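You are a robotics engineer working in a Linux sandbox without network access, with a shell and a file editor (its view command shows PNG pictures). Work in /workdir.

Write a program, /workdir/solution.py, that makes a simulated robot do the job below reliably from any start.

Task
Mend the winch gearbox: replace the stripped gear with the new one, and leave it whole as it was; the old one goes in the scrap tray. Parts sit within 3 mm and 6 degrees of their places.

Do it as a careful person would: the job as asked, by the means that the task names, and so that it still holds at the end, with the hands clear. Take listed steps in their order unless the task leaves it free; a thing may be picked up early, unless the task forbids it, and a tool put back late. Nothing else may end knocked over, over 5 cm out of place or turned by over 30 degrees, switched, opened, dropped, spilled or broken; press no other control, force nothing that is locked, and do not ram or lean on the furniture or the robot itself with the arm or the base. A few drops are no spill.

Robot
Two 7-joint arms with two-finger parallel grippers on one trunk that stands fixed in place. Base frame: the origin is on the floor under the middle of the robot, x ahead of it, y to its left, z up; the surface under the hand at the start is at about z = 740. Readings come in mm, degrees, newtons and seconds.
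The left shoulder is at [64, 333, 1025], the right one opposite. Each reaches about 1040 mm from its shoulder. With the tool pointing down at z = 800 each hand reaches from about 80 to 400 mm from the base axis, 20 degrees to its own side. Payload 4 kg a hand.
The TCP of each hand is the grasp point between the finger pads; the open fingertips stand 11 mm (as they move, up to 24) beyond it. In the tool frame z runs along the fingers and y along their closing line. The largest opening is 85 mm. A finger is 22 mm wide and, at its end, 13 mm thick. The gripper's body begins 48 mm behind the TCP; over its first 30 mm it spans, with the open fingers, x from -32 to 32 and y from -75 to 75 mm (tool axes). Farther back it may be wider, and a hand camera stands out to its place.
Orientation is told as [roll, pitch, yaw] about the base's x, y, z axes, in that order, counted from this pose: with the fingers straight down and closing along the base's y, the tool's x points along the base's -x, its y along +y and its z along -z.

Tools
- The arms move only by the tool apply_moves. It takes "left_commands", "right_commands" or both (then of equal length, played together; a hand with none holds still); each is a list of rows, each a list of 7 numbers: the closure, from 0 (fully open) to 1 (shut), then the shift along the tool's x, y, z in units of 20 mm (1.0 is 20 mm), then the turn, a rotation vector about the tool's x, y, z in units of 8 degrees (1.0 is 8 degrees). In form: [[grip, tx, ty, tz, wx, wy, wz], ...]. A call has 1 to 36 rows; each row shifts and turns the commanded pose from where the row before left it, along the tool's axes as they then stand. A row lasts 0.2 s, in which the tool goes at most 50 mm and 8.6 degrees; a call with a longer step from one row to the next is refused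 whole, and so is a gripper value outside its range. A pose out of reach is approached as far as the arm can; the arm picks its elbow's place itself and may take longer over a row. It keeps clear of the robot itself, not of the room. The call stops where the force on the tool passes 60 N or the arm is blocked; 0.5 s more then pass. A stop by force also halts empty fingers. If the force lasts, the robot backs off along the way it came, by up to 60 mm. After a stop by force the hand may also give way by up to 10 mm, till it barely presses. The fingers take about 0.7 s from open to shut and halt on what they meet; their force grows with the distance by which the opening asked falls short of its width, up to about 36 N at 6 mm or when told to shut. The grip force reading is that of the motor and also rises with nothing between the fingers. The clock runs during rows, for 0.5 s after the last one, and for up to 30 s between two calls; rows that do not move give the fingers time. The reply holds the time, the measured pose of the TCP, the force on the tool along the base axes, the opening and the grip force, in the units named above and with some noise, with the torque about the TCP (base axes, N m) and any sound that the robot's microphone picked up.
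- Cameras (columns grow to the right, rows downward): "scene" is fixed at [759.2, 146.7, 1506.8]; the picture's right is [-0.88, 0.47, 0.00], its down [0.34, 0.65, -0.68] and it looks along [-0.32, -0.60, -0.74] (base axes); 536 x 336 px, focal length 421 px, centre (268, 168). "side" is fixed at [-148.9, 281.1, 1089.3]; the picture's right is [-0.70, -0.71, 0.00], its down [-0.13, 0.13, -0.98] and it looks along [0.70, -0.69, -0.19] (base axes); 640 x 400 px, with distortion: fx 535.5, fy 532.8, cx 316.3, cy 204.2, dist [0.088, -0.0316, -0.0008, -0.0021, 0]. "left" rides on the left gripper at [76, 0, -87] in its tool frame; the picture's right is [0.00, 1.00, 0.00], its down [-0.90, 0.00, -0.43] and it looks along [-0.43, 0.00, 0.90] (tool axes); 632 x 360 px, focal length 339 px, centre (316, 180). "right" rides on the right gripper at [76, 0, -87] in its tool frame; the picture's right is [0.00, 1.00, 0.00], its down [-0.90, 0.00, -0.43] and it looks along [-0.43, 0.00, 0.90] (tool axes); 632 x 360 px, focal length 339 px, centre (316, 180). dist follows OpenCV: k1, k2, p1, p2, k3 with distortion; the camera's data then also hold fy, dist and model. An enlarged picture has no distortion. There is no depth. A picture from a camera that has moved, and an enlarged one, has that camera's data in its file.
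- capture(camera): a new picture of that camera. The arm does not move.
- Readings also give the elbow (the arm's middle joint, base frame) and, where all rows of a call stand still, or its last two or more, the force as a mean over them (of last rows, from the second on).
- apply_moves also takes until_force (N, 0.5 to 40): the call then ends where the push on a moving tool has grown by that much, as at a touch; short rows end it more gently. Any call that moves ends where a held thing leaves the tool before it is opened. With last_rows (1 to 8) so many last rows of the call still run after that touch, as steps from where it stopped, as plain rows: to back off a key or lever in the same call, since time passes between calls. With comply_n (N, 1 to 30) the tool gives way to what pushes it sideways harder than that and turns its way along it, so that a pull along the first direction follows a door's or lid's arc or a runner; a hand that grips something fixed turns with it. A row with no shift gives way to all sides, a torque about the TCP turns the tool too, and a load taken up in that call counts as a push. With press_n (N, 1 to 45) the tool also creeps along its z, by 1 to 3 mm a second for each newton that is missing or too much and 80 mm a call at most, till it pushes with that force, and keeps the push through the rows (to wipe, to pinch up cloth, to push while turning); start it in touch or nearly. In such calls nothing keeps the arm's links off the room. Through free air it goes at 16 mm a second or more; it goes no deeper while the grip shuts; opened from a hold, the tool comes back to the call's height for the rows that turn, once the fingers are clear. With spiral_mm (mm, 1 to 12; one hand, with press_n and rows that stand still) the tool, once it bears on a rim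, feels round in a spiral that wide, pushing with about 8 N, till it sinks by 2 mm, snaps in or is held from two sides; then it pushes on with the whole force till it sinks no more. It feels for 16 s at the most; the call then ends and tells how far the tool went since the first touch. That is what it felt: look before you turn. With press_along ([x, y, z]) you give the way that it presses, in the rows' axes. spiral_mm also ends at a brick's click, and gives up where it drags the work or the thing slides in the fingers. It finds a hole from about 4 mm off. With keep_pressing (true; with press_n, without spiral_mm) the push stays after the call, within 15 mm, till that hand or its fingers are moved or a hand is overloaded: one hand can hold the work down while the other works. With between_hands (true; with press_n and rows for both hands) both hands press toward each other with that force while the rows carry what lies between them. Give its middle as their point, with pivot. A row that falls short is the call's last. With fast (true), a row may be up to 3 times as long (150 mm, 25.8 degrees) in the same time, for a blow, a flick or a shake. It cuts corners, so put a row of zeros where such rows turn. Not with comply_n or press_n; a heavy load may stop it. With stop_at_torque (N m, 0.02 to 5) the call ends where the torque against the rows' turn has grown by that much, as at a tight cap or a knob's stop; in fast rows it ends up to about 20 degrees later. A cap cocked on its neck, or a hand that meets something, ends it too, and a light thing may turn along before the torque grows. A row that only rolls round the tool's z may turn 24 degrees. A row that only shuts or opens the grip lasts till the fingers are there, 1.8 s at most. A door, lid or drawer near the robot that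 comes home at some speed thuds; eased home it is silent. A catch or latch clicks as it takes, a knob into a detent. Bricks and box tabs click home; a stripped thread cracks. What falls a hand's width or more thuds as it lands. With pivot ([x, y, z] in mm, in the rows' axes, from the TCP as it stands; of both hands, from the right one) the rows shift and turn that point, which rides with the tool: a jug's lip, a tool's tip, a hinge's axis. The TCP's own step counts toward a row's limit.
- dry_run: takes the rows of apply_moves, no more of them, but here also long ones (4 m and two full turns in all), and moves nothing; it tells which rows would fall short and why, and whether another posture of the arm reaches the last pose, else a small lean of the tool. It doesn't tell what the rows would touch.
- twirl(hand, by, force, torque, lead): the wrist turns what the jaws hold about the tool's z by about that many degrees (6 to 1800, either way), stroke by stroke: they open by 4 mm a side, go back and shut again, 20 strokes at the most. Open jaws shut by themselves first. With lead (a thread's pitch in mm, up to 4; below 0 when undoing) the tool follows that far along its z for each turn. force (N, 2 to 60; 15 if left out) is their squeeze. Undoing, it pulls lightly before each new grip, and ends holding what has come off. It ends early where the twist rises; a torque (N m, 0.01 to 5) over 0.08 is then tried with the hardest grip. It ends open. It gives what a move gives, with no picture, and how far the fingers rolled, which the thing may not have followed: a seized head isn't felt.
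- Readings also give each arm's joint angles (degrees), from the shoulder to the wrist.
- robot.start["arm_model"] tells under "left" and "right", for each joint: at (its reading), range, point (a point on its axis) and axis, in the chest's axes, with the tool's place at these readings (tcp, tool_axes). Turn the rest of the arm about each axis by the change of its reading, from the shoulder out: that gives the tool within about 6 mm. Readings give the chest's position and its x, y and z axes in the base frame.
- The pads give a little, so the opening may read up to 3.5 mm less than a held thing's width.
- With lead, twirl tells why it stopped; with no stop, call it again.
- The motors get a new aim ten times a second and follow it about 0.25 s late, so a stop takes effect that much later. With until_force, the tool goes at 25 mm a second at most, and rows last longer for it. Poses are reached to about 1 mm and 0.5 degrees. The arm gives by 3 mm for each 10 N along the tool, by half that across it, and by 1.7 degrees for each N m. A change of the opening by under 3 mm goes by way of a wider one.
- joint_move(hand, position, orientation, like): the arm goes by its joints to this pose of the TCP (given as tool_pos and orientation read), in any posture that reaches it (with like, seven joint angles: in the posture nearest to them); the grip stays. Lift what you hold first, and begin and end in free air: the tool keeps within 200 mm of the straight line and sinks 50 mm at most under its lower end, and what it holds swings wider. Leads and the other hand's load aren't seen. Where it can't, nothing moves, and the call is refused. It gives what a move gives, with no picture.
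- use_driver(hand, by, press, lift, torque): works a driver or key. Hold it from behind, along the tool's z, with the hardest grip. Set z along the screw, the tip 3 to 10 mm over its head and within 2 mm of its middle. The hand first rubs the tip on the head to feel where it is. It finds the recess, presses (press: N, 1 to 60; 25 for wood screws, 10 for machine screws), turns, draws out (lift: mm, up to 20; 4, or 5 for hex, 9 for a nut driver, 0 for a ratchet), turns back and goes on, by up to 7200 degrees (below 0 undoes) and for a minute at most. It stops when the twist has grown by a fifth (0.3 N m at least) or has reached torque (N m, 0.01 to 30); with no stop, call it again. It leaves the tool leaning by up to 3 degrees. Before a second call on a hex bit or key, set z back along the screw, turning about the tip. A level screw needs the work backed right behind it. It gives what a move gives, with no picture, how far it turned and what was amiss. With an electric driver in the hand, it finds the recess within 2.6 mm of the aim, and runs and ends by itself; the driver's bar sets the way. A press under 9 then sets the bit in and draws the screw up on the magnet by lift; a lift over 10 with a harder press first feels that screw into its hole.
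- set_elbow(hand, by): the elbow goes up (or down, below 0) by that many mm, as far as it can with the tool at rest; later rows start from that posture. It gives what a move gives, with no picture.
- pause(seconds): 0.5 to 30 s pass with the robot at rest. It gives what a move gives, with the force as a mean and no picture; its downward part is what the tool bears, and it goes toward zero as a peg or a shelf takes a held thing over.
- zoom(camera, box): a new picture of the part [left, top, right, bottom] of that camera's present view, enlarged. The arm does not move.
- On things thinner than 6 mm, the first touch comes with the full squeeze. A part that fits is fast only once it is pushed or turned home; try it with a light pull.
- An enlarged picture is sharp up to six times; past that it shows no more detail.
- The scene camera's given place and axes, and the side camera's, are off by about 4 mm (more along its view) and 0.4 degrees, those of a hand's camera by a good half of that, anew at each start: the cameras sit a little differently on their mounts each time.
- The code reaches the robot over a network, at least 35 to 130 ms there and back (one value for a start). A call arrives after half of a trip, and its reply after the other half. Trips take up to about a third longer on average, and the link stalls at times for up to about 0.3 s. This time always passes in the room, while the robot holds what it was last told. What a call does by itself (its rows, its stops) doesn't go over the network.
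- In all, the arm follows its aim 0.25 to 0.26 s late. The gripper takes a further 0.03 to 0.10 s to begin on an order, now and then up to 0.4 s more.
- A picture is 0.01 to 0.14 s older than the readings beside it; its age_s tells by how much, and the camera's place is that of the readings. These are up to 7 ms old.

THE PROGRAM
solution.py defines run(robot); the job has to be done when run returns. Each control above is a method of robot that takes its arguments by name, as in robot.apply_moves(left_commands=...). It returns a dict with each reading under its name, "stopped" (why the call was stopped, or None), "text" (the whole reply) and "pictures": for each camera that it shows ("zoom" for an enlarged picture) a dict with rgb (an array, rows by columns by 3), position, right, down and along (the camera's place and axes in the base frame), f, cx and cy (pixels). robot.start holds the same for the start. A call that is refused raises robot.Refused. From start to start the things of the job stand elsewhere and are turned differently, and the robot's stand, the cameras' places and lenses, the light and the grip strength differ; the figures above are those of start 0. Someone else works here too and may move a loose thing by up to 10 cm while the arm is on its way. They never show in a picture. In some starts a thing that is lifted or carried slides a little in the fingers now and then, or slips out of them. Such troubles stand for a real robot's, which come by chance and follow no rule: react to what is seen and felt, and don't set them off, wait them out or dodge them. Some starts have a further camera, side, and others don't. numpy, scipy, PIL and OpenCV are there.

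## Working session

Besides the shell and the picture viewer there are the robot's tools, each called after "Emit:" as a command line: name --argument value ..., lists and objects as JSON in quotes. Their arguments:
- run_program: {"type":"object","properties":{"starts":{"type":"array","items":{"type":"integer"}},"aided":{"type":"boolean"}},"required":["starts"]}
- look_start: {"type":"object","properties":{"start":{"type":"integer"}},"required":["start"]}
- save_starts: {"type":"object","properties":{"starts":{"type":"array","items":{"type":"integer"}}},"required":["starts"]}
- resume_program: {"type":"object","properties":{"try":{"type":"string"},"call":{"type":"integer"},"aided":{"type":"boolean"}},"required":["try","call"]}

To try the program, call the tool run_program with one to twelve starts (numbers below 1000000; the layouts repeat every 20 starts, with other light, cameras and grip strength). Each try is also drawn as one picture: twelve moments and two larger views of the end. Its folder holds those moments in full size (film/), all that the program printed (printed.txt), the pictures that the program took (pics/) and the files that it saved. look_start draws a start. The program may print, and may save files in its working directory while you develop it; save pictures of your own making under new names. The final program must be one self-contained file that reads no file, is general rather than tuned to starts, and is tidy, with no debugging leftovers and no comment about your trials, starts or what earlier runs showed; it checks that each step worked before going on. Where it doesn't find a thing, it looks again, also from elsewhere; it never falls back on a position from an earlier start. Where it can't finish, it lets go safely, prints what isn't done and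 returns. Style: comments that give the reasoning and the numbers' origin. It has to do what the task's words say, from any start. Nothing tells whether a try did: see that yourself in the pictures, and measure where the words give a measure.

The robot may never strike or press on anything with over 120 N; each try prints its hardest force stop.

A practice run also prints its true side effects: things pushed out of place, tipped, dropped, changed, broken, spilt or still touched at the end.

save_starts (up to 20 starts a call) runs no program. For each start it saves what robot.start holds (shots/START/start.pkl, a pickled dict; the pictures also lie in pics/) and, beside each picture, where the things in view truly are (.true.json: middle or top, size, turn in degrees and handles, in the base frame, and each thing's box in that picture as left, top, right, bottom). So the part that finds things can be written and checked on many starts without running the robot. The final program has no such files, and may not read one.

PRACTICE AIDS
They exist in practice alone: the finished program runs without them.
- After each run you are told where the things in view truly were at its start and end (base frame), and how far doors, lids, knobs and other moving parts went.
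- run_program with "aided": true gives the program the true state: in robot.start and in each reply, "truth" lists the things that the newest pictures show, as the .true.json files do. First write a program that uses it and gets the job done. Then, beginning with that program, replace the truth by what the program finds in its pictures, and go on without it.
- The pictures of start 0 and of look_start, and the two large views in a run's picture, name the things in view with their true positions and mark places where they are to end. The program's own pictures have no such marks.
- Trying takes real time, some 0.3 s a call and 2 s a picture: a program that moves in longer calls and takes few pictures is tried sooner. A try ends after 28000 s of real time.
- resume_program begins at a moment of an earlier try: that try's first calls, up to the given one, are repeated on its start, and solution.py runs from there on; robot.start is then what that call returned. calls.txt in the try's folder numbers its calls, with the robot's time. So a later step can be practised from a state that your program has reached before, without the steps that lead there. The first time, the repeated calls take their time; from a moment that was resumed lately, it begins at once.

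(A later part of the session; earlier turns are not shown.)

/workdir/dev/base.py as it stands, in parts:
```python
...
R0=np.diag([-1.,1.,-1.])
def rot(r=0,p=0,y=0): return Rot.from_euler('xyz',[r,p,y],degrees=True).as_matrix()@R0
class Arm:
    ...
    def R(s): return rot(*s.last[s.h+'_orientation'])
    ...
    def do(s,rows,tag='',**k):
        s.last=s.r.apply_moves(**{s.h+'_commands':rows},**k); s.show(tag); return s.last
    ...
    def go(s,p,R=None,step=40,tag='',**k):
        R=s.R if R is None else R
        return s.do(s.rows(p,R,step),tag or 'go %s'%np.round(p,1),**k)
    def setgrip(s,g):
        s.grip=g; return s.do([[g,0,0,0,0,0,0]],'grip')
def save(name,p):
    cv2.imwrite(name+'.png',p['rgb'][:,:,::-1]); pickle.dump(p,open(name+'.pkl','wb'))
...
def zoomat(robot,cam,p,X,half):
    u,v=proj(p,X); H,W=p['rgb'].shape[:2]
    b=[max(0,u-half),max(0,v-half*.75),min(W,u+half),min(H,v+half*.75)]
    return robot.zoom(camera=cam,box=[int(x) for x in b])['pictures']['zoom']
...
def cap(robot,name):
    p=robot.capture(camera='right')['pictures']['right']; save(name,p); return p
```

```bash
cd /workdir; cut -c1-170 runs/003_start0/printed.txt | head -30; cat > dev/mont.py <<'E'
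import sys,cv2,numpy as np
out,cols=sys.argv[1],int(sys.argv[2]); ims=[]
for f in sys.argv[3:]:
    im=cv2.imread(f)
    s=min(632/im.shape[1],400/im.shape[0]); im=cv2.resize(im,None,fx=s,fy=s) if s<1 else im
    c=np.zeros((400,632,3),np.uint8); c[:im.shape[0],:im.shape[1]]=im
    cv2.putText(c,'/'.join(f.split('/')[-3:])[-40:],(5,392),0,.5,(0,255,255),1); ims.append(c)
while len(ims)%cols: ims.append(ims[0]*0)
cv2.imwrite(out,np.vstack([np.hstack(ims[i:i+cols]) for i in range(0,len(ims),cols)]))
E
cd runs/003_start0; python3 ../../dev/mont.py /tmp/m.png 3 open.png g6.png g10.png h1.png h1z.png h2.png h3.png h4.png s4.png
```

```text
go [ 538. -442.  900.] t 3.0 [537.6, -443.2, 899.0] [0.0, 0.0, 0.0] F [-0.3, -0.1, -1.8] T [0.0, 0.0, 0.0] gap 85.3 0.0 stop None pics []
go [ 538. -442.  900.] t 4.5 [538.7, -441.2, 899.6] [0.0, 0.0, 0.0] F [0.0, 0.1, -0.4] T [0.0, 0.02, 0.0] gap 85.3 0.0 stop None pics []
go [ 538. -442.  900.] t 5.2 [537.6, -441.0, 900.6] [0.0, 0.0, 0.0] F [0.5, -0.4, -0.3] T [0.01, -0.02, -0.01] gap 85.3 0.1 stop None pics []
go [ 538. -442.  900.] t 6.0 [538.3, -442.7, 900.6] [0.0, 0.0, 0.0] F [-0.7, 0.3, 0.7] T [-0.03, -0.01, 0.03] gap 85.3 0.0 stop None pics []
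go [ 538. -442.  900.] t 6.8 [536.8, -443.0, 899.1] [0.0, 0.0, 0.0] F [-0.7, -0.1, 0.9] T [-0.01, 0.01, -0.01] gap 85.3 0.1 stop None pics []
pause t 8.3 [537.3, -442.6, 899.1] [0.0, 0.0, 0.0] F [-0.2, 0.2, 0.1] T [-0.04, 0.04, -0.02] gap 85.3 0.0 stop None pics []
pause t 9.8 [537.3, -442.6, 899.1] [0.0, 0.0, 0.0] F [0.6, -0.6, 0.1] T [-0.03, 0.01, 0.0] gap 85.3 0.0 stop None pics []
grip t 10.9 [537.3, -442.6, 899.1] [0.0, 0.0, 0.0] F [-0.1, 1.4, 0.6] T [-0.04, 0.02, -0.02] gap 59.0 0.1 stop None pics []
grip t 11.9 [537.3, -442.6, 899.1] [0.0, 0.0, 0.0] F [0.0, -0.7, -0.2] T [0.0, -0.03, 0.02] gap 51.2 0.0 stop None pics []
grip t 12.9 [537.3, -442.6, 899.1] [0.0, 0.0, 0.0] F [-0.1, 0.2, 0.0] T [0.01, 0.0, 0.0] gap 42.5 0.0 stop None pics []
grip t 14.0 [537.3, -442.6, 899.1] [0.0, 0.0, 0.0] F [0.1, -0.2, -1.0] T [-0.02, -0.01, -0.02] gap 34.5 0.1 stop None pics []
grip t 15.0 [537.3, -442.6, 899.1] [0.0, 0.0, 0.0] F [0.7, -0.6, 0.5] T [0.01, -0.02, 0.0] gap 25.3 0.0 stop None pics []
grip t 16.0 [537.3, -442.6, 899.1] [0.0, 0.0, 0.0] F [0.6, 0.4, -0.6] T [0.0, -0.01, 0.05] gap 17.6 0.0 stop None pics []
grip t 17.1 [537.3, -442.6, 899.1] [0.0, 0.0, 0.0] F [-0.1, -1.3, -0.1] T [0.04, 0.0, 0.02] gap 8.3 0.1 stop None pics []
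grip t 18.1 [537.3, -442.6, 899.1] [0.0, 0.0, 0.0] F [-0.8, -0.3, -0.3] T [0.01, -0.02, 0.02] gap 0.0 29.3 stop None pics []
grip t 19.5 [537.3, -442.6, 899.1] [0.0, 0.0, 0.0] F [-0.2, -1.0, -0.4] T [0.0, 0.02, 0.04] gap 51.2 0.1 stop None pics []
go [ 538. -442.  860.] t 20.4 [538.5, -442.5, 858.8] [0.0, 0.0, 0.0] F [-0.3, 0.0, 0.6] T [-0.02, 0.0, 0.02] gap 51.2 0.0 stop None pics []
go [ 538. -442.  860.] t 21.1 [538.6, -441.8, 859.9] [0.0, 0.0, 0.0] F [0.1, 0.2, 0.2] T [0.0, -0.02, 0.01] gap 51.2 0.1 stop None pics []
go [ 538. -442.  860.] t 21.9 [537.3, -442.0, 861.5] [0.0, 0.0, 0.0] F [-0.1, -0.1, -0.5] T [0.02, 0.0, 0.03] gap 51.2 0.1 stop None pics []
go [ 538. -442.  860.] t 22.6 [537.5, -441.9, 859.9] [0.0, 0.0, 0.0] F [0.2, 1.2, -0.1] T [0.0, -0.01, 0.02] gap 51.2 0.1 stop None pics []
go [ 538. -442.  860.] t 23.4 [537.9, -441.1, 859.9] [0.0, 0.0, 0.0] F [-0.2, -0.2, 0.7] T [-0.01, 0.05, 0.03] gap 51.2 0.0 stop None pics []
go [ 538. -442.  833.] t 24.3 [537.4, -442.0, 831.8] [0.0, 0.0, 0.0] F [0.2, 0.6, -0.4] T [-0.02, 0.01, 0.01] gap 51.2 0.1 stop None pics []
go [ 538. -442.  833.] t 25.1 [538.7, -441.8, 833.1] [0.0, 0.0, 0.0] F [0.4, -0.2, -0.7] T [-0.01, 0.02, 0.04] gap 51.2 0.1 stop None pics []
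go [ 538. -442.  833.] t 25.8 [538.1, -442.7, 834.1] [0.0, 0.0, 0.0] F [-0.8, 0.3, 0.0] T [0.01, -0.02, -0.02] gap 51.2 0.1 stop None pics []
go [ 538. -442.  833.] t 26.6 [538.6, -441.3, 833.8] [0.0, 0.0, 0.0] F [0.6, -1.1, 0.5] T [0.04, 0.02, -0.01] gap 51.2 0.1 stop None pics []
go [ 538. -442.  833.] t 27.3 [537.6, -440.7, 832.3] [0.0, 0.0, 0.0] F [0.3, 0.7, 0.2] T [-0.01, 0.0, -0.01] gap 51.2 0.0 stop None pics []
grip t 28.8 [537.6, -442.5, 833.0] [-0.2, 0.0, -0.1] F [0.9, -2.5, 0.9] T [0.05, 0.03, -0.02] gap 35.9 36.0 stop None pics []
go [ 538 -442  843] t 30.2 [537.9, -441.9, 843.2] [-0.1, 0.0, 0.0] F [0.3, 0.6, -0.3] T [-0.03, -0.03, 0.02] gap 35.9 35.6 stop None pics []
go [ 538 -442  900] t 31.6 [538.7, -443.6, 900.9] [0.3, -0.2, 0.0] F [0.5, -0.2, -0.1] T [-0.04, -0.01, -0.02] gap 35.9 36.3 stop None pics []
pause t 33.1 [538.6, -443.5, 900.5] [0.3, -0.2, 0.0] F [-0.6, -0.1, -0.4] T [-0.02, 0.03, -0.04] gap 35.9 35.5 stop None pics []
```

View /tmp/m.png

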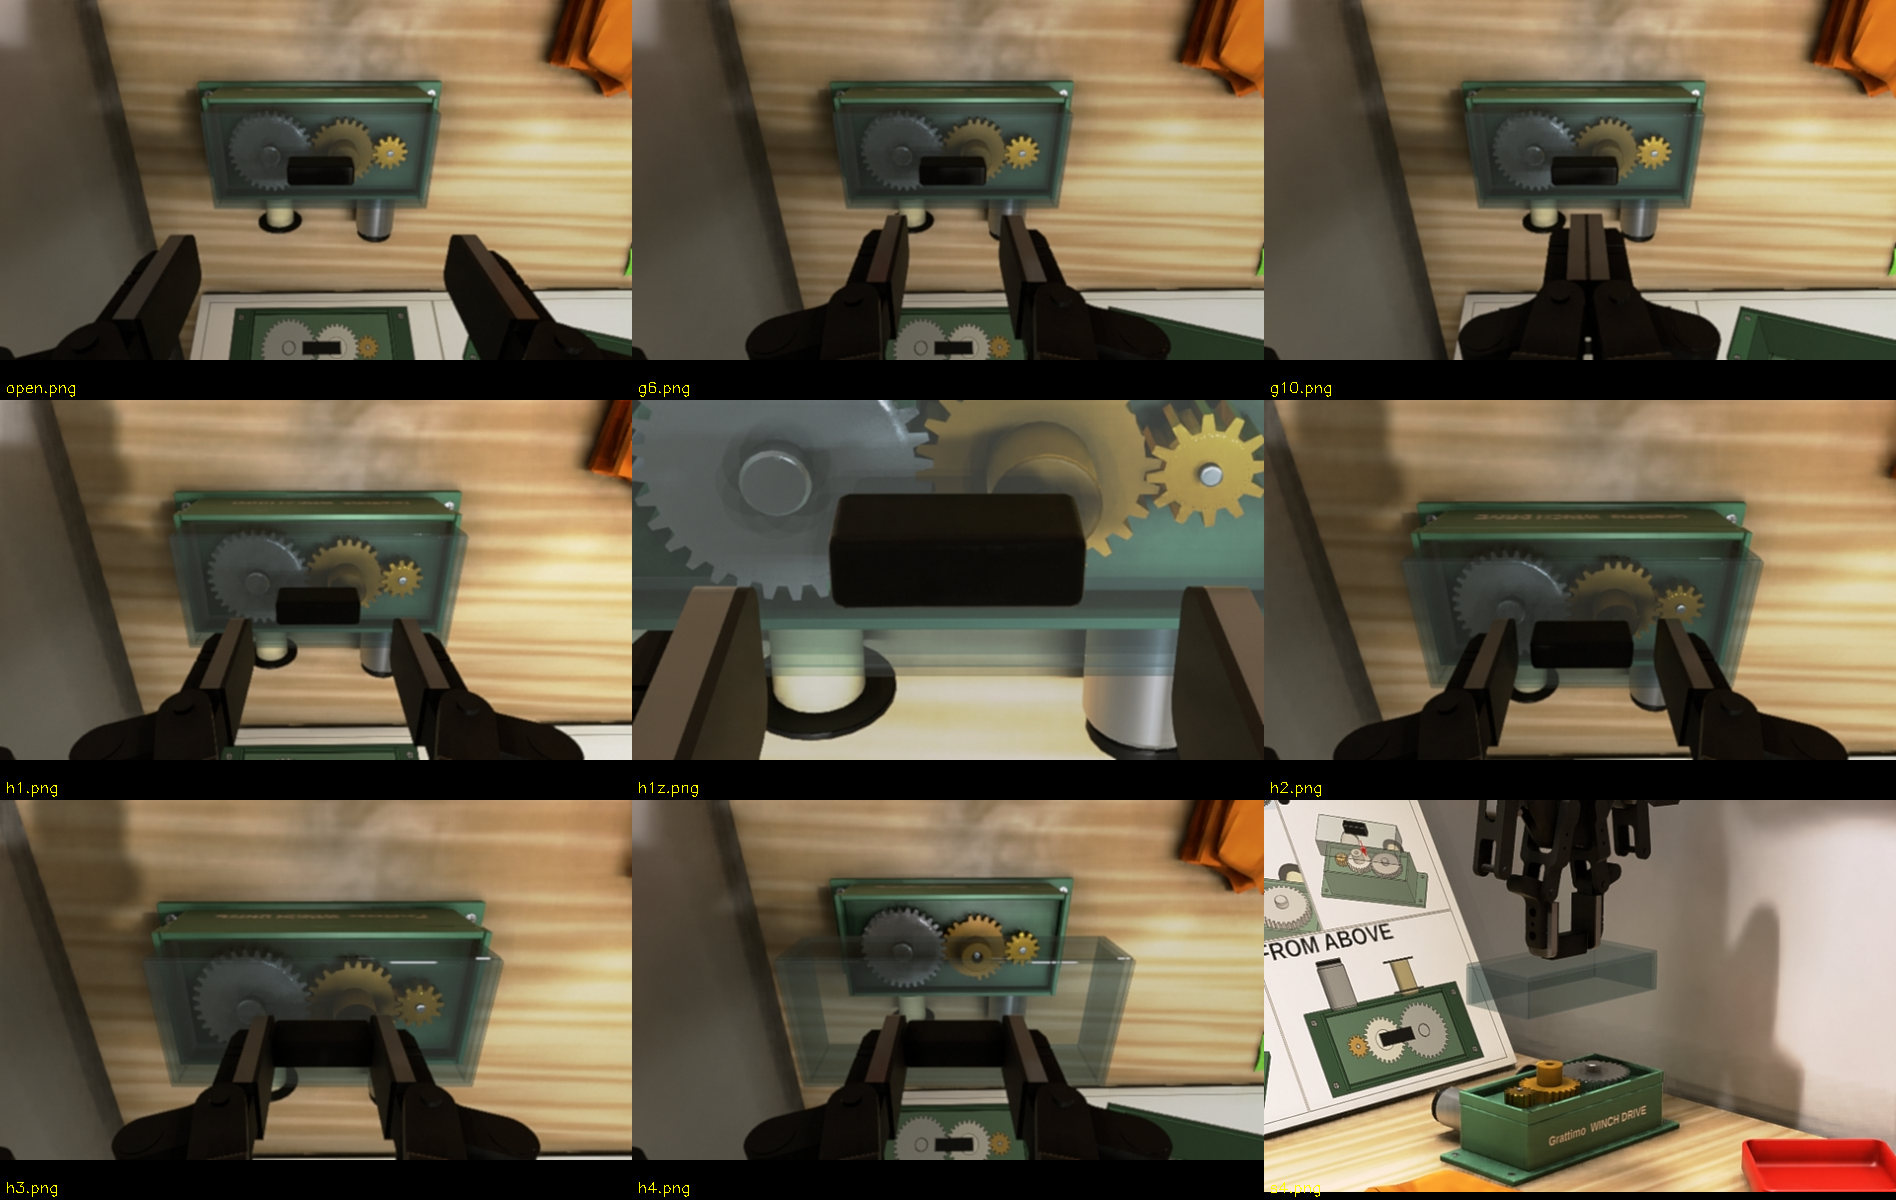

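```bash
cd /workdir; cat dev/base.py > solution.py; cat >> solution.py <<'E'
def run(robot):
    a=Arm(robot)
    a.show=lambda tag='':None
    a.go([538,-442,900.],rot())
    cmd=np.array([538,-442,900.])
    def st(tag,d,n=1,extra=0,**k):
        nonlocal cmd
        d=np.array(d,float); p=a.pos
        a.do([[0,*(R0.T@d/20/n),0,0,0]]*n+[[0]*7]*extra,**k); cmd=cmd+d
        print(tag,d,'moved',np.round(a.pos-p,1),'err',np.round(a.pos-cmd,1),a.last['right_orientation'],a.last['t'],a.last['stopped'])
    for i in range(3): st('zero',[0,0,0])
    for i in range(6): st('tiny',[0.02,0,0])
    for i in range(8): st('small',[0.2,0,0])
    for i in range(6): st('small',[0,-0.5,0])
    for i in range(6): st('z',[0,0,-1])
    for i in range(4): st('z multi',[0,0,-2],4)
    for i in range(4): st('z extra',[0,0,2],1,3)
    for i in range(6): st('until',[0.3,0,0],until_force=10)
    for i in range(4): st('until z',[0,0,-2],4,until_force=10)
    for s in [1,-1,1,-1]:
        st('long',[-90*s,60*s,0],3); st('zero',[0,0,0]); st('tiny',[0.02,0,0])
    for i in range(4): st('comply',[0.3,0,0],comply_n=10)
E
```

```text
(no output)
```

Emit:
run_program --starts '[0]'

```text
start 0: the program ran to its end; ended at 60 s after 64 calls; force stops 0; side effects: none; picture: runs/004_start0/film.png
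truly, at the start (base frame, mm): new gear middle [376.0, -360.0, 751.0], turned 163.0 degrees; gearbox cover middle [538.0, -442.0, 800.0], turned -90.0 degrees; stripped gear middle [538.0, -428.0, 790.0], turned -90.0 degrees; scrap tray top [353.0, -489.0, 744.0], turned 45.0 degrees; folded orange t-shirt middle [405.0, -202.0, 771.0], turned -89.0 degrees; microfiber cloth middle [594.0, -54.0, 759.0]; scrap tray middle [353.0, -489.0, 751.0], turned 45.0 degrees; folded orange t-shirt middle [408.0, -198.0, 750.0], turned -91.0 degrees; scrap cup middle [758.0, -38.0, 770.0], turned -100.0 degrees
truly, at the end (base frame, mm): new gear middle [376.0, -360.0, 751.0], turned 163.0 degrees; gearbox cover middle [538.0, -442.0, 800.0], turned -90.0 degrees; stripped gear middle [538.0, -428.0, 790.0], turned -90.0 degrees; scrap tray top [353.0, -489.0, 744.0], turned 45.0 degrees; scrap tray middle [353.0, -489.0, 751.0], turned 45.0 degrees; gearbox leaflet middle [786.0, -339.0, 873.0], turned -89.0 degrees; folded orange t-shirt middle [405.0, -202.0, 771.0], turned -89.0 degrees; folded orange t-shirt middle [408.0, -198.0, 750.0], turned -91.0 degrees; microfiber cloth middle [594.0, -54.0, 759.0]; scrap cup middle [758.0, -38.0, 770.0], turned -100.0 degrees
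. 2.] moved [-0.3  0.   2.1] err [-0.4  0.9  0.1] [0.0, 0.0, 0.0] 35.1 None
z extra [0. 0. 2.] moved [0.5 0.8 0.8] err [ 0.1  1.7 -1.1] [0.0, 0.0, 0.0] 36.5 None
until [0.3 0.  0. ] moved [-0.1  0.  -0.1] err [-0.3  1.7 -1.2] [0.0, 0.0, 0.0] 37.3 None
until [0.3 0.  0. ] moved [-0.5 -0.8  0. ] err [-1.1  0.9 -1.2] [0.0, 0.0, 0.0] 38.1 None
until [0.3 0.  0. ] moved [ 1.1 -0.7  0.2] err [-0.3  0.2 -1. ] [0.0, 0.0, 0.0] 38.9 None
until [0.3 0.  0. ] moved [ 0.   0.1 -0.1] err [-0.6  0.3 -1.1] [0.0, 0.0, 0.0] 39.7 None
until [0.3 0.  0. ] moved [0.  0.  0.1] err [-0.9  0.3 -1. ] [0.0, 0.0, 0.0] 40.4 None
until [0.3 0.  0. ] moved [ 0.8 -0.5  1.1] err [-0.4 -0.2  0.1] [0.0, 0.0, 0.0] 41.2 None
until z [ 0.  0. -2.] moved [ 0.8 -0.2 -2.7] err [ 0.4 -0.4 -0.6] [0.0, 0.0, 0.0] 42.5 None
until z [ 0.  0. -2.] moved [-0.2 -0.1 -2.4] err [ 0.2 -0.5 -1. ] [0.0, 0.0, 0.0] 43.9 None
until z [ 0.  0. -2.] moved [-0.2  0.2 -0.9] err [-0.  -0.3  0.1] [0.0, 0.0, 0.0] 45.2 None
until z [ 0.  0. -2.] moved [-0.4 -1.  -2.5] err [-0.4 -1.3 -0.4] [0.0, 0.0, 0.0] 46.6 None
long [-90.  60.   0.] moved [-91.8  64.   -1.9] err [-2.2  2.7 -2.3] [-0.1, -0.2, 0.0] 47.7 None
zero [0. 0. 0.] moved [0.7 0.  0.1] err [-1.5  2.7 -2.2] [0.0, 0.0, 0.0] 48.5 None
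tiny [0.02 0.   0.  ] moved [-0.1  0.  -0.1] err [-1.6  2.7 -2.3] [0.0, 0.0, 0.0] 49.2 None
long [ 90. -60.   0.] moved [ 92.1 -62.9   0.9] err [ 0.5 -0.2 -1.4] [0.0, 0.1, 0.0] 50.6 None
zero [0. 0. 0.] moved [-0.4  0.3  0.4] err [ 0.1  0.1 -1. ] [0.0, 0.0, 0.0] 51.3 None
tiny [0.02 0.   0.  ] moved [0.1 0.  0. ] err [ 0.1  0.1 -1. ] [0.0, 0.0, 0.0] 52.1 None
long [-90.  60.   0.] moved [-89.5  61.1   0.6] err [ 0.6  1.2 -0.4] [-0.1, -0.2, 0.0] 53.2 None
zero [0. 0. 0.] moved [-0.3 -0.7  0.1] err [ 0.3  0.5 -0.3] [0.0, 0.0, 0.0] 54.0 None
tiny [0.02 0.   0.  ] moved [0.1 0.  0. ] err [ 0.4  0.5 -0.3] [0.0, 0.0, 0.0] 54.7 None
long [ 90. -60.   0.] moved [ 92.2 -58.9  -3.3] err [ 2.6  1.6 -3.6] [0.1, 0.2, 0.0] 55.9 None
zero [0. 0. 0.] moved [ 0.   0.  -0.1] err [ 2.6  1.6 -3.7] [0.0, 0.0, 0.0] 56.6 None
tiny [0.02 0.   0.  ] moved [-0.1  0.   0.1] err [ 2.5  1.6 -3.6] [0.0, 0.0, 0.0] 57.4 None
comply [0.3 0.  0. ] moved [0. 0. 0.] err [ 2.2  1.6 -3.6] [0.0, 0.0, 0.0] 58.1 None
comply [0.3 0.  0. ] moved [0. 0. 0.] err [ 1.9  1.6 -3.6] [0.0, 0.0, 0.0] 58.9 None
comply [0.3 0.  0. ] moved [0. 0. 0.] err [ 1.6  1.6 -3.6] [0.0, 0.0, 0.0] 59.7 None
comply [0.3 0.  0. ] moved [ 0.9 -0.3  0.1] err [ 2.2  1.3 -3.5] [0.0, 0.0, 0.0] 60.4 None
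```

```bash
cd /workdir; cat runs/004*/printed.txt
```

```text
zero [0. 0. 0.] moved [ 0.4  1.  -1.2] err [ 0.3 -0.4 -1.9] [0.0, 0.0, 0.0] 4.5 None
zero [0. 0. 0.] moved [ 0.  -0.1  0. ] err [ 0.3 -0.5 -1.9] [0.0, 0.0, 0.0] 5.2 None
zero [0. 0. 0.] moved [0.  0.  0.1] err [ 0.3 -0.5 -1.8] [0.0, 0.0, 0.0] 6.0 None
tiny [0.02 0.   0.  ] moved [0. 0. 0.] err [ 0.3 -0.5 -1.8] [0.0, 0.0, 0.0] 6.7 None
tiny [0.02 0.   0.  ] moved [0. 0. 0.] err [ 0.3 -0.5 -1.8] [0.0, 0.0, 0.0] 7.5 None
tiny [0.02 0.   0.  ] moved [0. 0. 0.] err [ 0.2 -0.5 -1.8] [0.0, 0.0, 0.0] 8.2 None
tiny [0.02 0.   0.  ] moved [0. 0. 0.] err [ 0.2 -0.5 -1.8] [0.0, 0.0, 0.0] 9.0 None
tiny [0.02 0.   0.  ] moved [0. 0. 0.] err [ 0.2 -0.5 -1.8] [0.0, 0.0, 0.0] 9.7 None
tiny [0.02 0.   0.  ] moved [0. 0. 0.] err [ 0.2 -0.5 -1.8] [0.0, 0.0, 0.0] 10.5 None
small [0.2 0.  0. ] moved [0.1 0.2 1.1] err [ 0.1 -0.3 -0.7] [0.0, 0.0, 0.0] 11.2 None
small [0.2 0.  0. ] moved [ 0.  -0.1 -0.1] err [-0.1 -0.4 -0.8] [0.0, 0.0, 0.0] 12.0 None
small [0.2 0.  0. ] moved [0.3 0.7 0. ] err [-0.   0.3 -0.8] [0.0, 0.0, 0.0] 12.8 None
small [0.2 0.  0. ] moved [0.  0.1 0.1] err [-0.2  0.4 -0.7] [0.0, 0.0, 0.0] 13.5 None
small [0.2 0.  0. ] moved [ 0.   0.  -0.1] err [-0.4  0.4 -0.8] [0.0, 0.0, 0.0] 14.3 None
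small [0.2 0.  0. ] moved [ 1.2 -0.6  0.1] err [ 0.6 -0.2 -0.7] [0.0, 0.0, 0.0] 15.1 None
small [0.2 0.  0. ] moved [ 0.   0.  -0.1] err [ 0.4 -0.2 -0.8] [0.0, 0.0, 0.0] 15.8 None
small [0.2 0.  0. ] moved [0. 0. 0.] err [ 0.2 -0.2 -0.8] [0.0, 0.0, 0.0] 16.6 None
small [ 0.  -0.5  0. ] moved [0. 0. 0.] err [ 0.2  0.3 -0.8] [0.0, 0.0, 0.0] 17.3 None
small [ 0.  -0.5  0. ] moved [-0.7 -0.8  0. ] err [-0.5  0.  -0.8] [0.0, 0.0, 0.0] 18.1 None
small [ 0.  -0.5  0. ] moved [0.1 0.1 0.1] err [-0.4  0.6 -0.7] [0.0, 0.0, 0.0] 18.8 None
small [ 0.  -0.5  0. ] moved [-0.5 -1.1 -0.1] err [-0.9  0.  -0.8] [0.0, 0.0, 0.0] 19.6 None
small [ 0.  -0.5  0. ] moved [ 0.4 -0.2  0.2] err [-0.5  0.3 -0.6] [0.0, 0.0, 0.0] 20.4 None
small [ 0.  -0.5  0. ] moved [0.  0.1 0.3] err [-0.5  0.9 -0.3] [0.0, 0.0, 0.0] 21.1 None
z [ 0.  0. -1.] moved [-0.3 -1.  -1.1] err [-0.8 -0.1 -0.4] [0.0, 0.0, 0.0] 21.9 None
z [ 0.  0. -1.] moved [ 0.   0.  -1.2] err [-0.8 -0.1 -0.6] [0.0, 0.0, 0.0] 22.6 None
z [ 0.  0. -1.] moved [0.  0.  0.1] err [-0.8 -0.1  0.5] [0.0, 0.0, 0.0] 23.4 None
z [ 0.  0. -1.] moved [-1.1 -0.3 -1.3] err [-1.9 -0.4  0.2] [0.0, 0.0, 0.0] 24.1 None
z [ 0.  0. -1.] moved [ 0.5  0.2 -1. ] err [-1.4 -0.2  0.2] [0.0, 0.0, 0.0] 24.9 None
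z [ 0.  0. -1.] moved [-0.2 -0.1 -0.8] err [-1.6 -0.3  0.4] [0.0, 0.0, 0.0] 25.6 None
z multi [ 0.  0. -2.] moved [ 0.7  1.1 -3.6] err [-0.9  0.8 -1.2] [0.0, 0.0, 0.0] 27.0 None
z multi [ 0.  0. -2.] moved [-0.7 -0.8 -1.2] err [-1.6  0.  -0.4] [0.0, 0.0, 0.0] 28.3 None
z multi [ 0.  0. -2.] moved [ 1.  -0.6 -2.3] err [-0.6 -0.6 -0.7] [0.0, 0.0, 0.0] 29.7 None
z multi [ 0.  0. -2.] moved [ 0.4 -0.2 -1. ] err [-0.2 -0.8  0.3] [0.0, 0.0, 0.0] 31.0 None
z extra [0. 0. 2.] moved [-0.6  0.9  1.2] err [-0.8  0.1 -0.5] [0.0, 0.0, 0.0] 32.4 None
z extra [0. 0. 2.] moved [0.7 0.8 2.5] err [-0.1  0.9  0. ] [0.0, 0.0, 0.0] 33.8 None
z extra [0. 0. 2.] moved [-0.3  0.   2.1] err [-0.4  0.9  0.1] [0.0, 0.0, 0.0] 35.1 None
z extra [0. 0. 2.] moved [0.5 0.8 0.8] err [ 0.1  1.7 -1.1] [0.0, 0.0, 0.0] 36.5 None
until [0.3 0.  0. ] moved [-0.1  0.  -0.1] err [-0.3  1.7 -1.2] [0.0, 0.0, 0.0] 37.3 None
until [0.3 0.  0. ] moved [-0.5 -0.8  0. ] err [-1.1  0.9 -1.2] [0.0, 0.0, 0.0] 38.1 None
until [0.3 0.  0. ] moved [ 1.1 -0.7  0.2] err [-0.3  0.2 -1. ] [0.0, 0.0, 0.0] 38.9 None
until [0.3 0.  0. ] moved [ 0.   0.1 -0.1] err [-0.6  0.3 -1.1] [0.0, 0.0, 0.0] 39.7 None
until [0.3 0.  0. ] moved [0.  0.  0.1] err [-0.9  0.3 -1. ] [0.0, 0.0, 0.0] 40.4 None
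until [0.3 0.  0. ] moved [ 0.8 -0.5  1.1] err [-0.4 -0.2  0.1] [0.0, 0.0, 0.0] 41.2 None
until z [ 0.  0. -2.] moved [ 0.8 -0.2 -2.7] err [ 0.4 -0.4 -0.6] [0.0, 0.0, 0.0] 42.5 None
until z [ 0.  0. -2.] moved [-0.2 -0.1 -2.4] err [ 0.2 -0.5 -1. ] [0.0, 0.0, 0.0] 43.9 None
until z [ 0.  0. -2.] moved [-0.2  0.2 -0.9] err [-0.  -0.3  0.1] [0.0, 0.0, 0.0] 45.2 None
until z [ 0.  0. -2.] moved [-0.4 -1.  -2.5] err [-0.4 -1.3 -0.4] [0.0, 0.0, 0.0] 46.6 None
long [-90.  60.   0.] moved [-91.8  64.   -1.9] err [-2.2  2.7 -2.3] [-0.1, -0.2, 0.0] 47.7 None
zero [0. 0. 0.] moved [0.7 0.  0.1] err [-1.5  2.7 -2.2] [0.0, 0.0, 0.0] 48.5 None
tiny [0.02 0.   0.  ] moved [-0.1  0.  -0.1] err [-1.6  2.7 -2.3] [0.0, 0.0, 0.0] 49.2 None
long [ 90. -60.   0.] moved [ 92.1 -62.9   0.9] err [ 0.5 -0.2 -1.4] [0.0, 0.1, 0.0] 50.6 None
zero [0. 0. 0.] moved [-0.4  0.3  0.4] err [ 0.1  0.1 -1. ] [0.0, 0.0, 0.0] 51.3 None
tiny [0.02 0.   0.  ] moved [0.1 0.  0. ] err [ 0.1  0.1 -1. ] [0.0, 0.0, 0.0] 52.1 None
long [-90.  60.   0.] moved [-89.5  61.1   0.6] err [ 0.6  1.2 -0.4] [-0.1, -0.2, 0.0] 53.2 None
zero [0. 0. 0.] moved [-0.3 -0.7  0.1] err [ 0.3  0.5 -0.3] [0.0, 0.0, 0.0] 54.0 None
tiny [0.02 0.   0.  ] moved [0.1 0.  0. ] err [ 0.4  0.5 -0.3] [0.0, 0.0, 0.0] 54.7 None
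long [ 90. -60.   0.] moved [ 92.2 -58.9  -3.3] err [ 2.6  1.6 -3.6] [0.1, 0.2, 0.0] 55.9 None
zero [0. 0. 0.] moved [ 0.   0.  -0.1] err [ 2.6  1.6 -3.7] [0.0, 0.0, 0.0] 56.6 None
tiny [0.02 0.   0.  ] moved [-0.1  0.   0.1] err [ 2.5  1.6 -3.6] [0.0, 0.0, 0.0] 57.4 None
comply [0.3 0.  0. ] moved [0. 0. 0.] err [ 2.2  1.6 -3.6] [0.0, 0.0, 0.0] 58.1 None
comply [0.3 0.  0. ] moved [0. 0. 0.] err [ 1.9  1.6 -3.6] [0.0, 0.0, 0.0] 58.9 None
comply [0.3 0.  0. ] moved [0. 0. 0.] err [ 1.6  1.6 -3.6] [0.0, 0.0, 0.0] 59.7 None
comply [0.3 0.  0. ] moved [ 0.9 -0.3  0.1] err [ 2.2  1.3 -3.5] [0.0, 0.0, 0.0] 60.4 None
```

```bash
cd /workdir; cat >> dev/base.py <<'E'
def fine(a,p,R,tol=0.6,n=5):
    p=np.array(p,float)
    for i in range(n):
        a.go(p,R)
        e=np.linalg.norm((a.pos-p)*[1,1,.5]); w=np.degrees(Rot.from_matrix(a.R.T@R).magnitude())
        if e<tol and w<0.3: break
def zm(robot,name,p,X,half):
    z=zoomat(robot,'right',p,X,half); save(name,z); return z
E
cat dev/base.py > solution.py; cat >> solution.py <<'E'
def run(robot):
    a=Arm(robot); a.grip=0.4
    a.go([538,-442,880.],rot())
    fine(a,[538,-442,850.],rot())
    fine(a,[538,-442,833.],rot())
    a.setgrip(1.0)
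    a.go([538,-442,843],rot(),step=3)
    a.go([538,-442,880],rot(),step=15)
    a.go([573,-277,880],rot(),step=25)
    fine(a,[573,-277,810],rot())
    a.go([573,-277,785],rot(),step=3,until_force=4,tag='touch')
    a.setgrip(0.4)
    a.go([573,-277,860],rot(),step=15)
    p=cap(robot,'parked')
    S=np.array([538,-428,790.])
    fine(a,[545,-432,870],rot(0,25,0))
    p=cap(robot,'top'); zm(robot,'topz',p,[538,-442,785],150); zm(robot,'topz2',p,S,70)
    fine(a,[538,-428,850],rot(0,0,0))
    p=cap(robot,'o1'); zm(robot,'o1z',p,S,70)
    save('s1',robot.zoom(camera='side',box=[290,235,380,295])['pictures']['zoom'])
    a.setgrip(0.68)
    fine(a,[538,-428,830],rot(0,0,0))
    fine(a,[538,-428,817],rot(0,0,0))
    p=cap(robot,'o2'); zm(robot,'o2z',p,S,70)
    save('s2',robot.zoom(camera='side',box=[290,235,380,295])['pictures']['zoom'])
    a.setgrip(1.0)
    p=cap(robot,'o3'); zm(robot,'o3z',p,S,70)
    for i in range(4):
        a.go(a.pos+[0,0,6],rot(),step=2)
        save('s3_%d'%i,robot.zoom(camera='side',box=[290,225,380,285])['pictures']['zoom'])
    a.go([538,-428,870],rot(),step=10)
    p=cap(robot,'o4'); zm(robot,'o4z',p,S,70)
    a.go([353,-489,870],rot(),step=25)
    a.go([353,-489,790],rot(),step=25)
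    a.go([353,-489,770],rot(),step=3,until_force=4,tag='touch')
    a.setgrip(0.6)
    a.go([353,-489,870],rot(),step=25)
    p=cap(robot,'tray')
    a.setgrip(0.0)
    fine(a,[545,-432,870],rot(0,25,0))
    p=cap(robot,'e_top'); zm(robot,'e_topz',p,[538,-442,785],150); zm(robot,'e_topz2',p,S,70)
    fine(a,[538,-428,830],rot(0,0,0))
    p=cap(robot,'e1'); zm(robot,'e1z',p,S,60); zm(robot,'e1z2',p,[538,-442,785],170)
    fine(a,[520,-428,830],rot(0,-30,0))
    p=cap(robot,'e2'); zm(robot,'e2z',p,S,60); zm(robot,'e2z2',p,[538,-442,785],170)
    save('s4',robot.zoom(camera='side',box=[290,235,380,295])['pictures']['zoom'])
    a.go([450,-400,870],rot())
E
```

```text
(no output)
```

Emit:
run_program --starts '[0]' --aided true

```text
start 0: the program ran to its end; ended at 65 s after 82 calls; force stops 0; side effects: none; picture: runs/005_start0/film.png
truly, at the start (base frame, mm): new gear middle [376.0, -360.0, 751.0], turned 163.0 degrees; gearbox cover middle [538.0, -442.0, 800.0], turned -90.0 degrees; stripped gear middle [538.0, -428.0, 790.0], turned -90.0 degrees; scrap tray top [353.0, -489.0, 744.0], turned 45.0 degrees; folded orange t-shirt middle [405.0, -202.0, 771.0], turned -89.0 degrees; microfiber cloth middle [594.0, -54.0, 759.0]; scrap tray middle [353.0, -489.0, 751.0], turned 45.0 degrees; folded orange t-shirt middle [408.0, -198.0, 750.0], turned -91.0 degrees; scrap cup middle [758.0, -38.0, 770.0], turned -100.0 degrees
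truly, at the end (base frame, mm): new gear middle [376.0, -360.0, 751.0], turned 163.0 degrees; gearbox cover middle [573.0, -278.0, 762.0], turned -90.0 degrees; stripped gear middle [354.0, -488.0, 755.0], turned -90.0 degrees; scrap tray top [353.0, -489.0, 744.0], turned 45.0 degrees; scrap tray middle [353.0, -489.0, 751.0], turned 45.0 degrees; folded orange t-shirt middle [405.0, -202.0, 771.0], turned -89.0 degrees; folded orange t-shirt middle [408.0, -198.0, 750.0], turned -91.0 degrees; microfiber cloth middle [594.0, -54.0, 759.0]; gearbox leaflet middle [786.0, -339.0, 873.0], turned -89.0 degrees; scrap cup middle [758.0, -38.0, 770.0], turned -100.0 degrees
, 781.8] [0.2, -0.1, 0.1] F [-0.9, -0.4, 0.9] T [0.0, 0.0, -0.01] gap 17.8 35.7 stop stopped in row 4 (right hand): the force on the tool changed by as much as was asked; the commanded pose now lies on the row's line, as far along as the tool got pics []
grip t 45.4 [352.8, -488.1, 781.8] [0.2, -0.1, 0.1] F [0.4, -0.4, -0.1] T [-0.02, -0.01, 0.0] gap 34.1 0.0 stop None pics []
go [ 353 -489  870] t 46.8 [353.3, -488.4, 871.3] [0.0, 0.3, 0.1] F [0.0, 0.2, 0.7] T [0.01, -0.03, 0.02] gap 34.1 0.2 stop None pics []
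grip t 48.2 [353.4, -488.7, 870.7] [0.0, 0.4, 0.1] F [0.4, 0.6, -0.8] T [0.04, -0.03, 0.03] gap 85.2 0.2 stop None pics []
go [ 545. -432.  870.] t 50.8 [547.5, -431.7, 867.6] [-0.2, 24.9, -0.2] F [-0.2, 0.3, 0.3] T [0.02, 0.03, 0.0] gap 85.2 0.0 stop None pics []
go [ 545. -432.  870.] t 52.3 [544.0, -432.9, 871.3] [-0.2, 24.9, -0.2] F [-0.3, -0.2, -0.5] T [-0.03, 0.02, -0.01] gap 85.2 0.1 stop None pics []
go [ 545. -432.  870.] t 53.1 [544.2, -431.8, 869.8] [0.3, 24.8, 0.5] F [-0.1, 0.3, 0.1] T [0.01, 0.0, -0.03] gap 85.2 0.0 stop None pics []
go [ 545. -432.  870.] t 53.8 [545.7, -433.0, 871.2] [0.4, 25.2, -0.1] F [0.1, -0.4, -0.8] T [0.03, -0.02, -0.01] gap 85.2 0.0 stop None pics []
go [ 545. -432.  870.] t 54.6 [545.4, -432.0, 870.9] [-0.4, 25.0, 0.0] F [0.2, 0.6, 1.0] T [-0.01, 0.04, 0.05] gap 85.2 0.0 stop None pics []
go [ 538. -428.  830.] t 56.1 [536.7, -428.1, 828.8] [0.0, -0.2, 0.0] F [0.2, 0.8, -0.5] T [-0.07, -0.02, -0.02] gap 85.2 0.1 stop None pics []
go [ 538. -428.  830.] t 56.9 [537.7, -428.0, 829.8] [0.0, -0.1, 0.1] F [-0.7, 0.0, 0.7] T [-0.03, -0.04, 0.0] gap 85.2 0.1 stop None pics []
go [ 520. -428.  830.] t 59.4 [519.2, -429.6, 830.6] [0.1, -29.6, -0.3] F [0.8, 0.8, 1.1] T [0.0, 0.05, -0.05] gap 85.2 0.0 stop None pics []
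go [ 520. -428.  830.] t 60.2 [520.9, -426.2, 829.8] [-0.2, -30.1, -0.1] F [0.1, 0.1, -1.3] T [-0.01, 0.0, 0.01] gap 85.2 0.2 stop None pics []
go [ 520. -428.  830.] t 61.0 [519.6, -428.3, 829.5] [-0.2, -30.1, 0.4] F [0.0, -0.1, -0.6] T [-0.03, 0.01, 0.04] gap 85.2 0.0 stop None pics []
go [ 520. -428.  830.] t 61.7 [519.1, -427.2, 830.4] [0.1, -29.6, -0.4] F [0.2, 0.0, -0.3] T [-0.04, -0.01, 0.0] gap 85.2 0.1 stop None pics []
go [ 520. -428.  830.] t 62.5 [520.3, -427.8, 830.6] [0.3, -30.3, 0.1] F [-0.3, 0.2, 0.9] T [0.02, -0.01, 0.0] gap 85.2 0.0 stop None pics []
go [ 450 -400  870] t 65.3 [448.5, -401.3, 871.2] [0.0, -0.2, 0.0] F [-0.3, -0.1, 0.1] T [-0.04, 0.0, -0.03] gap 85.2 0.0 stop None pics []
```

```bash
cd /workdir/runs/005*; cut -c1-150 printed.txt | sed -n '4,50p'; python3 ../../dev/mont.py /tmp/m.png 3 parked.png topz.png topz2.png o1z.png s1.png o2z.png s2.png o3z.png s3_0.png s3_1.png s3_3.png o4z.png;  python3 ../../dev/mont.py /tmp/m2.png 3 tray.png e_topz.png e_topz2.png e1.png e1z.png e1z2.png e2z.png e2z2.png s4.png
```

```text
go [ 538. -442.  850.] t 6.1 [537.8, -443.0, 850.1] [0.0, 0.0, 0.0] F [0.3, 0.7, -0.8] T [-0.01, 0.03, 0.0] gap 51.3 0.0 stop None pics []
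go [ 538. -442.  850.] t 6.9 [538.3, -442.0, 849.0] [0.0, 0.0, 0.0] F [0.0, 0.8, -0.6] T [0.01, -0.01, -0.03] gap 51.3 0.0 stop None pics []
go [ 538. -442.  833.] t 7.6 [537.9, -442.0, 832.9] [0.0, 0.0, 0.0] F [0.1, -0.3, -1.0] T [0.04, 0.0, 0.01] gap 51.3 0.1 stop None pics []
grip t 8.8 [538.0, -442.5, 832.7] [0.0, 0.0, 0.0] F [-0.6, 0.2, -0.2] T [0.05, -0.01, 0.0] gap 35.7 35.4 stop None pics []
go [ 538 -442  843] t 10.1 [537.9, -442.5, 843.2] [0.0, 0.0, 0.0] F [-0.6, 0.2, -0.2] T [0.01, 0.0, 0.05] gap 35.7 36.2 stop None pics []
go [ 538 -442  880] t 11.3 [537.2, -440.8, 882.0] [0.0, 0.0, 0.0] F [-0.4, -0.4, 0.3] T [0.03, 0.01, 0.0] gap 35.7 35.4 stop None pics []
go [ 573 -277  880] t 13.2 [573.8, -274.5, 878.1] [-0.1, 0.1, 0.0] F [0.0, 0.7, -0.8] T [-0.01, 0.02, 0.0] gap 35.7 35.7 stop None pics []
go [ 573. -277.  810.] t 14.2 [572.5, -278.4, 813.5] [0.0, 0.0, -0.1] F [0.5, 0.1, -0.6] T [-0.04, 0.04, 0.01] gap 35.7 35.7 stop None pics []
go [ 573. -277.  810.] t 14.9 [573.2, -277.0, 809.0] [0.0, 0.0, 0.0] F [0.3, 0.4, 0.2] T [-0.02, 0.02, -0.02] gap 35.7 35.7 stop None pics []
touch t 17.0 [573.5, -277.9, 794.6] [0.0, 0.0, 0.0] F [-0.3, 0.3, 0.1] T [-0.02, -0.02, 0.0] gap 35.7 35.9 stop stopped in row 7 (right hand): the for
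grip t 17.9 [573.5, -277.9, 794.6] [0.0, 0.0, -0.1] F [0.2, -0.1, 0.7] T [-0.01, -0.02, -0.02] gap 50.8 0.2 stop None pics []
go [ 573 -277  860] t 19.5 [572.8, -277.2, 860.4] [0.0, 0.0, 0.0] F [0.3, 0.6, 0.0] T [-0.02, -0.03, -0.01] gap 50.8 0.0 stop None pics []
go [ 545. -432.  870.] t 20.9 [546.4, -430.6, 869.9] [0.4, 24.8, 0.2] F [0.4, 1.3, 0.3] T [0.01, -0.01, -0.01] gap 50.8 0.1 stop None pics []
go [ 545. -432.  870.] t 21.6 [545.5, -432.7, 869.5] [-0.2, 25.1, -0.1] F [-0.1, 0.4, -0.2] T [0.01, 0.03, -0.04] gap 50.8 0.2 stop None pics []
go [ 545. -432.  870.] t 22.4 [544.0, -433.1, 870.8] [-0.2, 25.0, -0.1] F [-0.5, -0.3, -0.5] T [0.0, 0.02, 0.0] gap 50.8 0.0 stop None pics []
go [ 545. -432.  870.] t 23.1 [545.3, -430.7, 869.3] [-0.2, 25.1, 0.0] F [0.5, -0.3, 0.2] T [0.05, -0.01, 0.0] gap 50.8 0.0 stop None pics []
go [ 545. -432.  870.] t 23.9 [544.0, -432.9, 869.1] [0.3, 24.9, 0.2] F [-0.2, 0.7, -0.1] T [0.05, 0.03, 0.01] gap 50.8 0.0 stop None pics []
go [ 538. -428.  850.] t 25.6 [538.0, -427.8, 850.7] [0.1, -0.2, 0.1] F [0.6, 0.7, -1.3] T [-0.03, 0.01, 0.0] gap 50.8 0.1 stop None pics []
grip t 27.0 [538.2, -428.1, 850.8] [0.0, -0.2, 0.1] F [-0.7, -0.1, 0.1] T [0.01, -0.03, 0.01] gap 26.8 0.0 stop None pics []
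go [ 538. -428.  830.] t 27.7 [538.5, -427.1, 830.2] [0.0, 0.1, 0.1] F [0.0, 0.1, 0.2] T [0.03, -0.07, 0.02] gap 26.8 0.2 stop None pics []
go [ 538. -428.  830.] t 28.5 [538.6, -427.6, 830.4] [0.0, 0.0, -0.3] F [0.1, 0.9, -0.6] T [0.0, 0.06, 0.01] gap 26.8 0.0 stop None pics []
go [ 538. -428.  830.] t 29.2 [536.5, -428.9, 829.5] [0.0, 0.0, 0.1] F [0.0, -0.4, 0.1] T [-0.05, -0.02, -0.01] gap 26.8 0.0 stop None pics []
go [ 538. -428.  830.] t 30.0 [538.5, -428.0, 830.4] [0.0, 0.0, 0.2] F [-1.0, -0.2, 0.3] T [0.0, 0.02, -0.01] gap 26.8 0.1 stop None pics []
go [ 538. -428.  817.] t 30.8 [537.4, -429.0, 816.8] [0.0, 0.1, -0.3] F [0.6, 0.0, -0.7] T [-0.02, 0.02, -0.02] gap 26.8 0.1 stop None pics []
go [ 538. -428.  817.] t 31.5 [537.9, -427.9, 817.3] [0.0, 0.0, 0.2] F [-0.2, 0.2, -1.1] T [-0.02, -0.02, 0.03] gap 26.8 0.2 stop None pics []
grip t 32.9 [536.9, -428.3, 817.2] [0.0, 0.0, 0.2] F [0.1, -0.9, 0.5] T [-0.02, 0.01, 0.0] gap 17.8 35.7 stop None pics []
go [ 536.9 -428.3  823.2] t 34.2 [537.2, -428.2, 821.7] [-0.1, 0.2, 0.2] F [-2.4, -1.1, -1.0] T [-0.05, 0.06, -0.02] gap 17.8 35.9 stop None pics []
go [ 537.2 -428.2  827.7] t 35.5 [537.2, -428.2, 827.5] [0.0, -0.1, -0.4] F [-2.8, -1.5, -0.6] T [-0.03, 0.06, -0.02] gap 17.8 36.2 stop None pics []
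go [ 537.2 -428.2  833.5] t 36.7 [537.1, -427.9, 834.5] [-0.1, -0.2, 0.1] F [-0.1, 0.3, -0.1] T [-0.01, 0.03, -0.02] gap 17.8 35.7 stop None pics []
go [ 537.1 -427.9  840.5] t 38.0 [537.9, -428.5, 840.0] [0.2, 0.2, 0.1] F [-0.3, 0.6, 0.3] T [0.01, 0.0, 0.02] gap 17.8 35.8 stop None pics []
go [ 538 -428  870] t 39.4 [538.3, -428.0, 872.1] [0.2, 0.1, 0.1] F [0.2, 0.5, -0.5] T [-0.01, 0.05, 0.04] gap 17.8 35.8 stop None pics []
go [ 353 -489  870] t 41.7 [353.1, -488.3, 868.5] [-0.3, -0.3, -0.3] F [0.2, -0.1, 1.0] T [-0.01, -0.01, -0.03] gap 17.8 35.6 stop None pics []
go [ 353 -489  790] t 43.0 [352.0, -486.1, 789.9] [0.2, -0.1, 0.1] F [-1.4, -0.8, -0.4] T [0.02, -0.01, -0.03] gap 17.8 35.4 stop None pics []
touch t 44.5 [352.8, -488.1, 781.8] [0.2, -0.1, 0.1] F [-0.9, -0.4, 0.9] T [0.0, 0.0, -0.01] gap 17.8 35.7 stop stopped in row 4 (right hand): the for
grip t 45.4 [352.8, -488.1, 781.8] [0.2, -0.1, 0.1] F [0.4, -0.4, -0.1] T [-0.02, -0.01, 0.0] gap 34.1 0.0 stop None pics []
go [ 353 -489  870] t 46.8 [353.3, -488.4, 871.3] [0.0, 0.3, 0.1] F [0.0, 0.2, 0.7] T [0.01, -0.03, 0.02] gap 34.1 0.2 stop None pics []
grip t 48.2 [353.4, -488.7, 870.7] [0.0, 0.4, 0.1] F [0.4, 0.6, -0.8] T [0.04, -0.03, 0.03] gap 85.2 0.2 stop None pics []
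go [ 545. -432.  870.] t 50.8 [547.5, -431.7, 867.6] [-0.2, 24.9, -0.2] F [-0.2, 0.3, 0.3] T [0.02, 0.03, 0.0] gap 85.2 0.0 stop None pics []
go [ 545. -432.  870.] t 52.3 [544.0, -432.9, 871.3] [-0.2, 24.9, -0.2] F [-0.3, -0.2, -0.5] T [-0.03, 0.02, -0.01] gap 85.2 0.1 stop None pics []
go [ 545. -432.  870.] t 53.1 [544.2, -431.8, 869.8] [0.3, 24.8, 0.5] F [-0.1, 0.3, 0.1] T [0.01, 0.0, -0.03] gap 85.2 0.0 stop None pics []
go [ 545. -432.  870.] t 53.8 [545.7, -433.0, 871.2] [0.4, 25.2, -0.1] F [0.1, -0.4, -0.8] T [0.03, -0.02, -0.01] gap 85.2 0.0 stop None pics []
go [ 545. -432.  870.] t 54.6 [545.4, -432.0, 870.9] [-0.4, 25.0, 0.0] F [0.2, 0.6, 1.0] T [-0.01, 0.04, 0.05] gap 85.2 0.0 stop None pics []
go [ 538. -428.  830.] t 56.1 [536.7, -428.1, 828.8] [0.0, -0.2, 0.0] F [0.2, 0.8, -0.5] T [-0.07, -0.02, -0.02] gap 85.2 0.1 stop None pics []
go [ 538. -428.  830.] t 56.9 [537.7, -428.0, 829.8] [0.0, -0.1, 0.1] F [-0.7, 0.0, 0.7] T [-0.03, -0.04, 0.0] gap 85.2 0.1 stop None pics []
go [ 520. -428.  830.] t 59.4 [519.2, -429.6, 830.6] [0.1, -29.6, -0.3] F [0.8, 0.8, 1.1] T [0.0, 0.05, -0.05] gap 85.2 0.0 stop None pics []
go [ 520. -428.  830.] t 60.2 [520.9, -426.2, 829.8] [-0.2, -30.1, -0.1] F [0.1, 0.1, -1.3] T [-0.01, 0.0, 0.01] gap 85.2 0.2 stop None pics []
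go [ 520. -428.  830.] t 61.0 [519.6, -428.3, 829.5] [-0.2, -30.1, 0.4] F [0.0, -0.1, -0.6] T [-0.03, 0.01, 0.04] gap 85.2 0.0 stop None pics []
```

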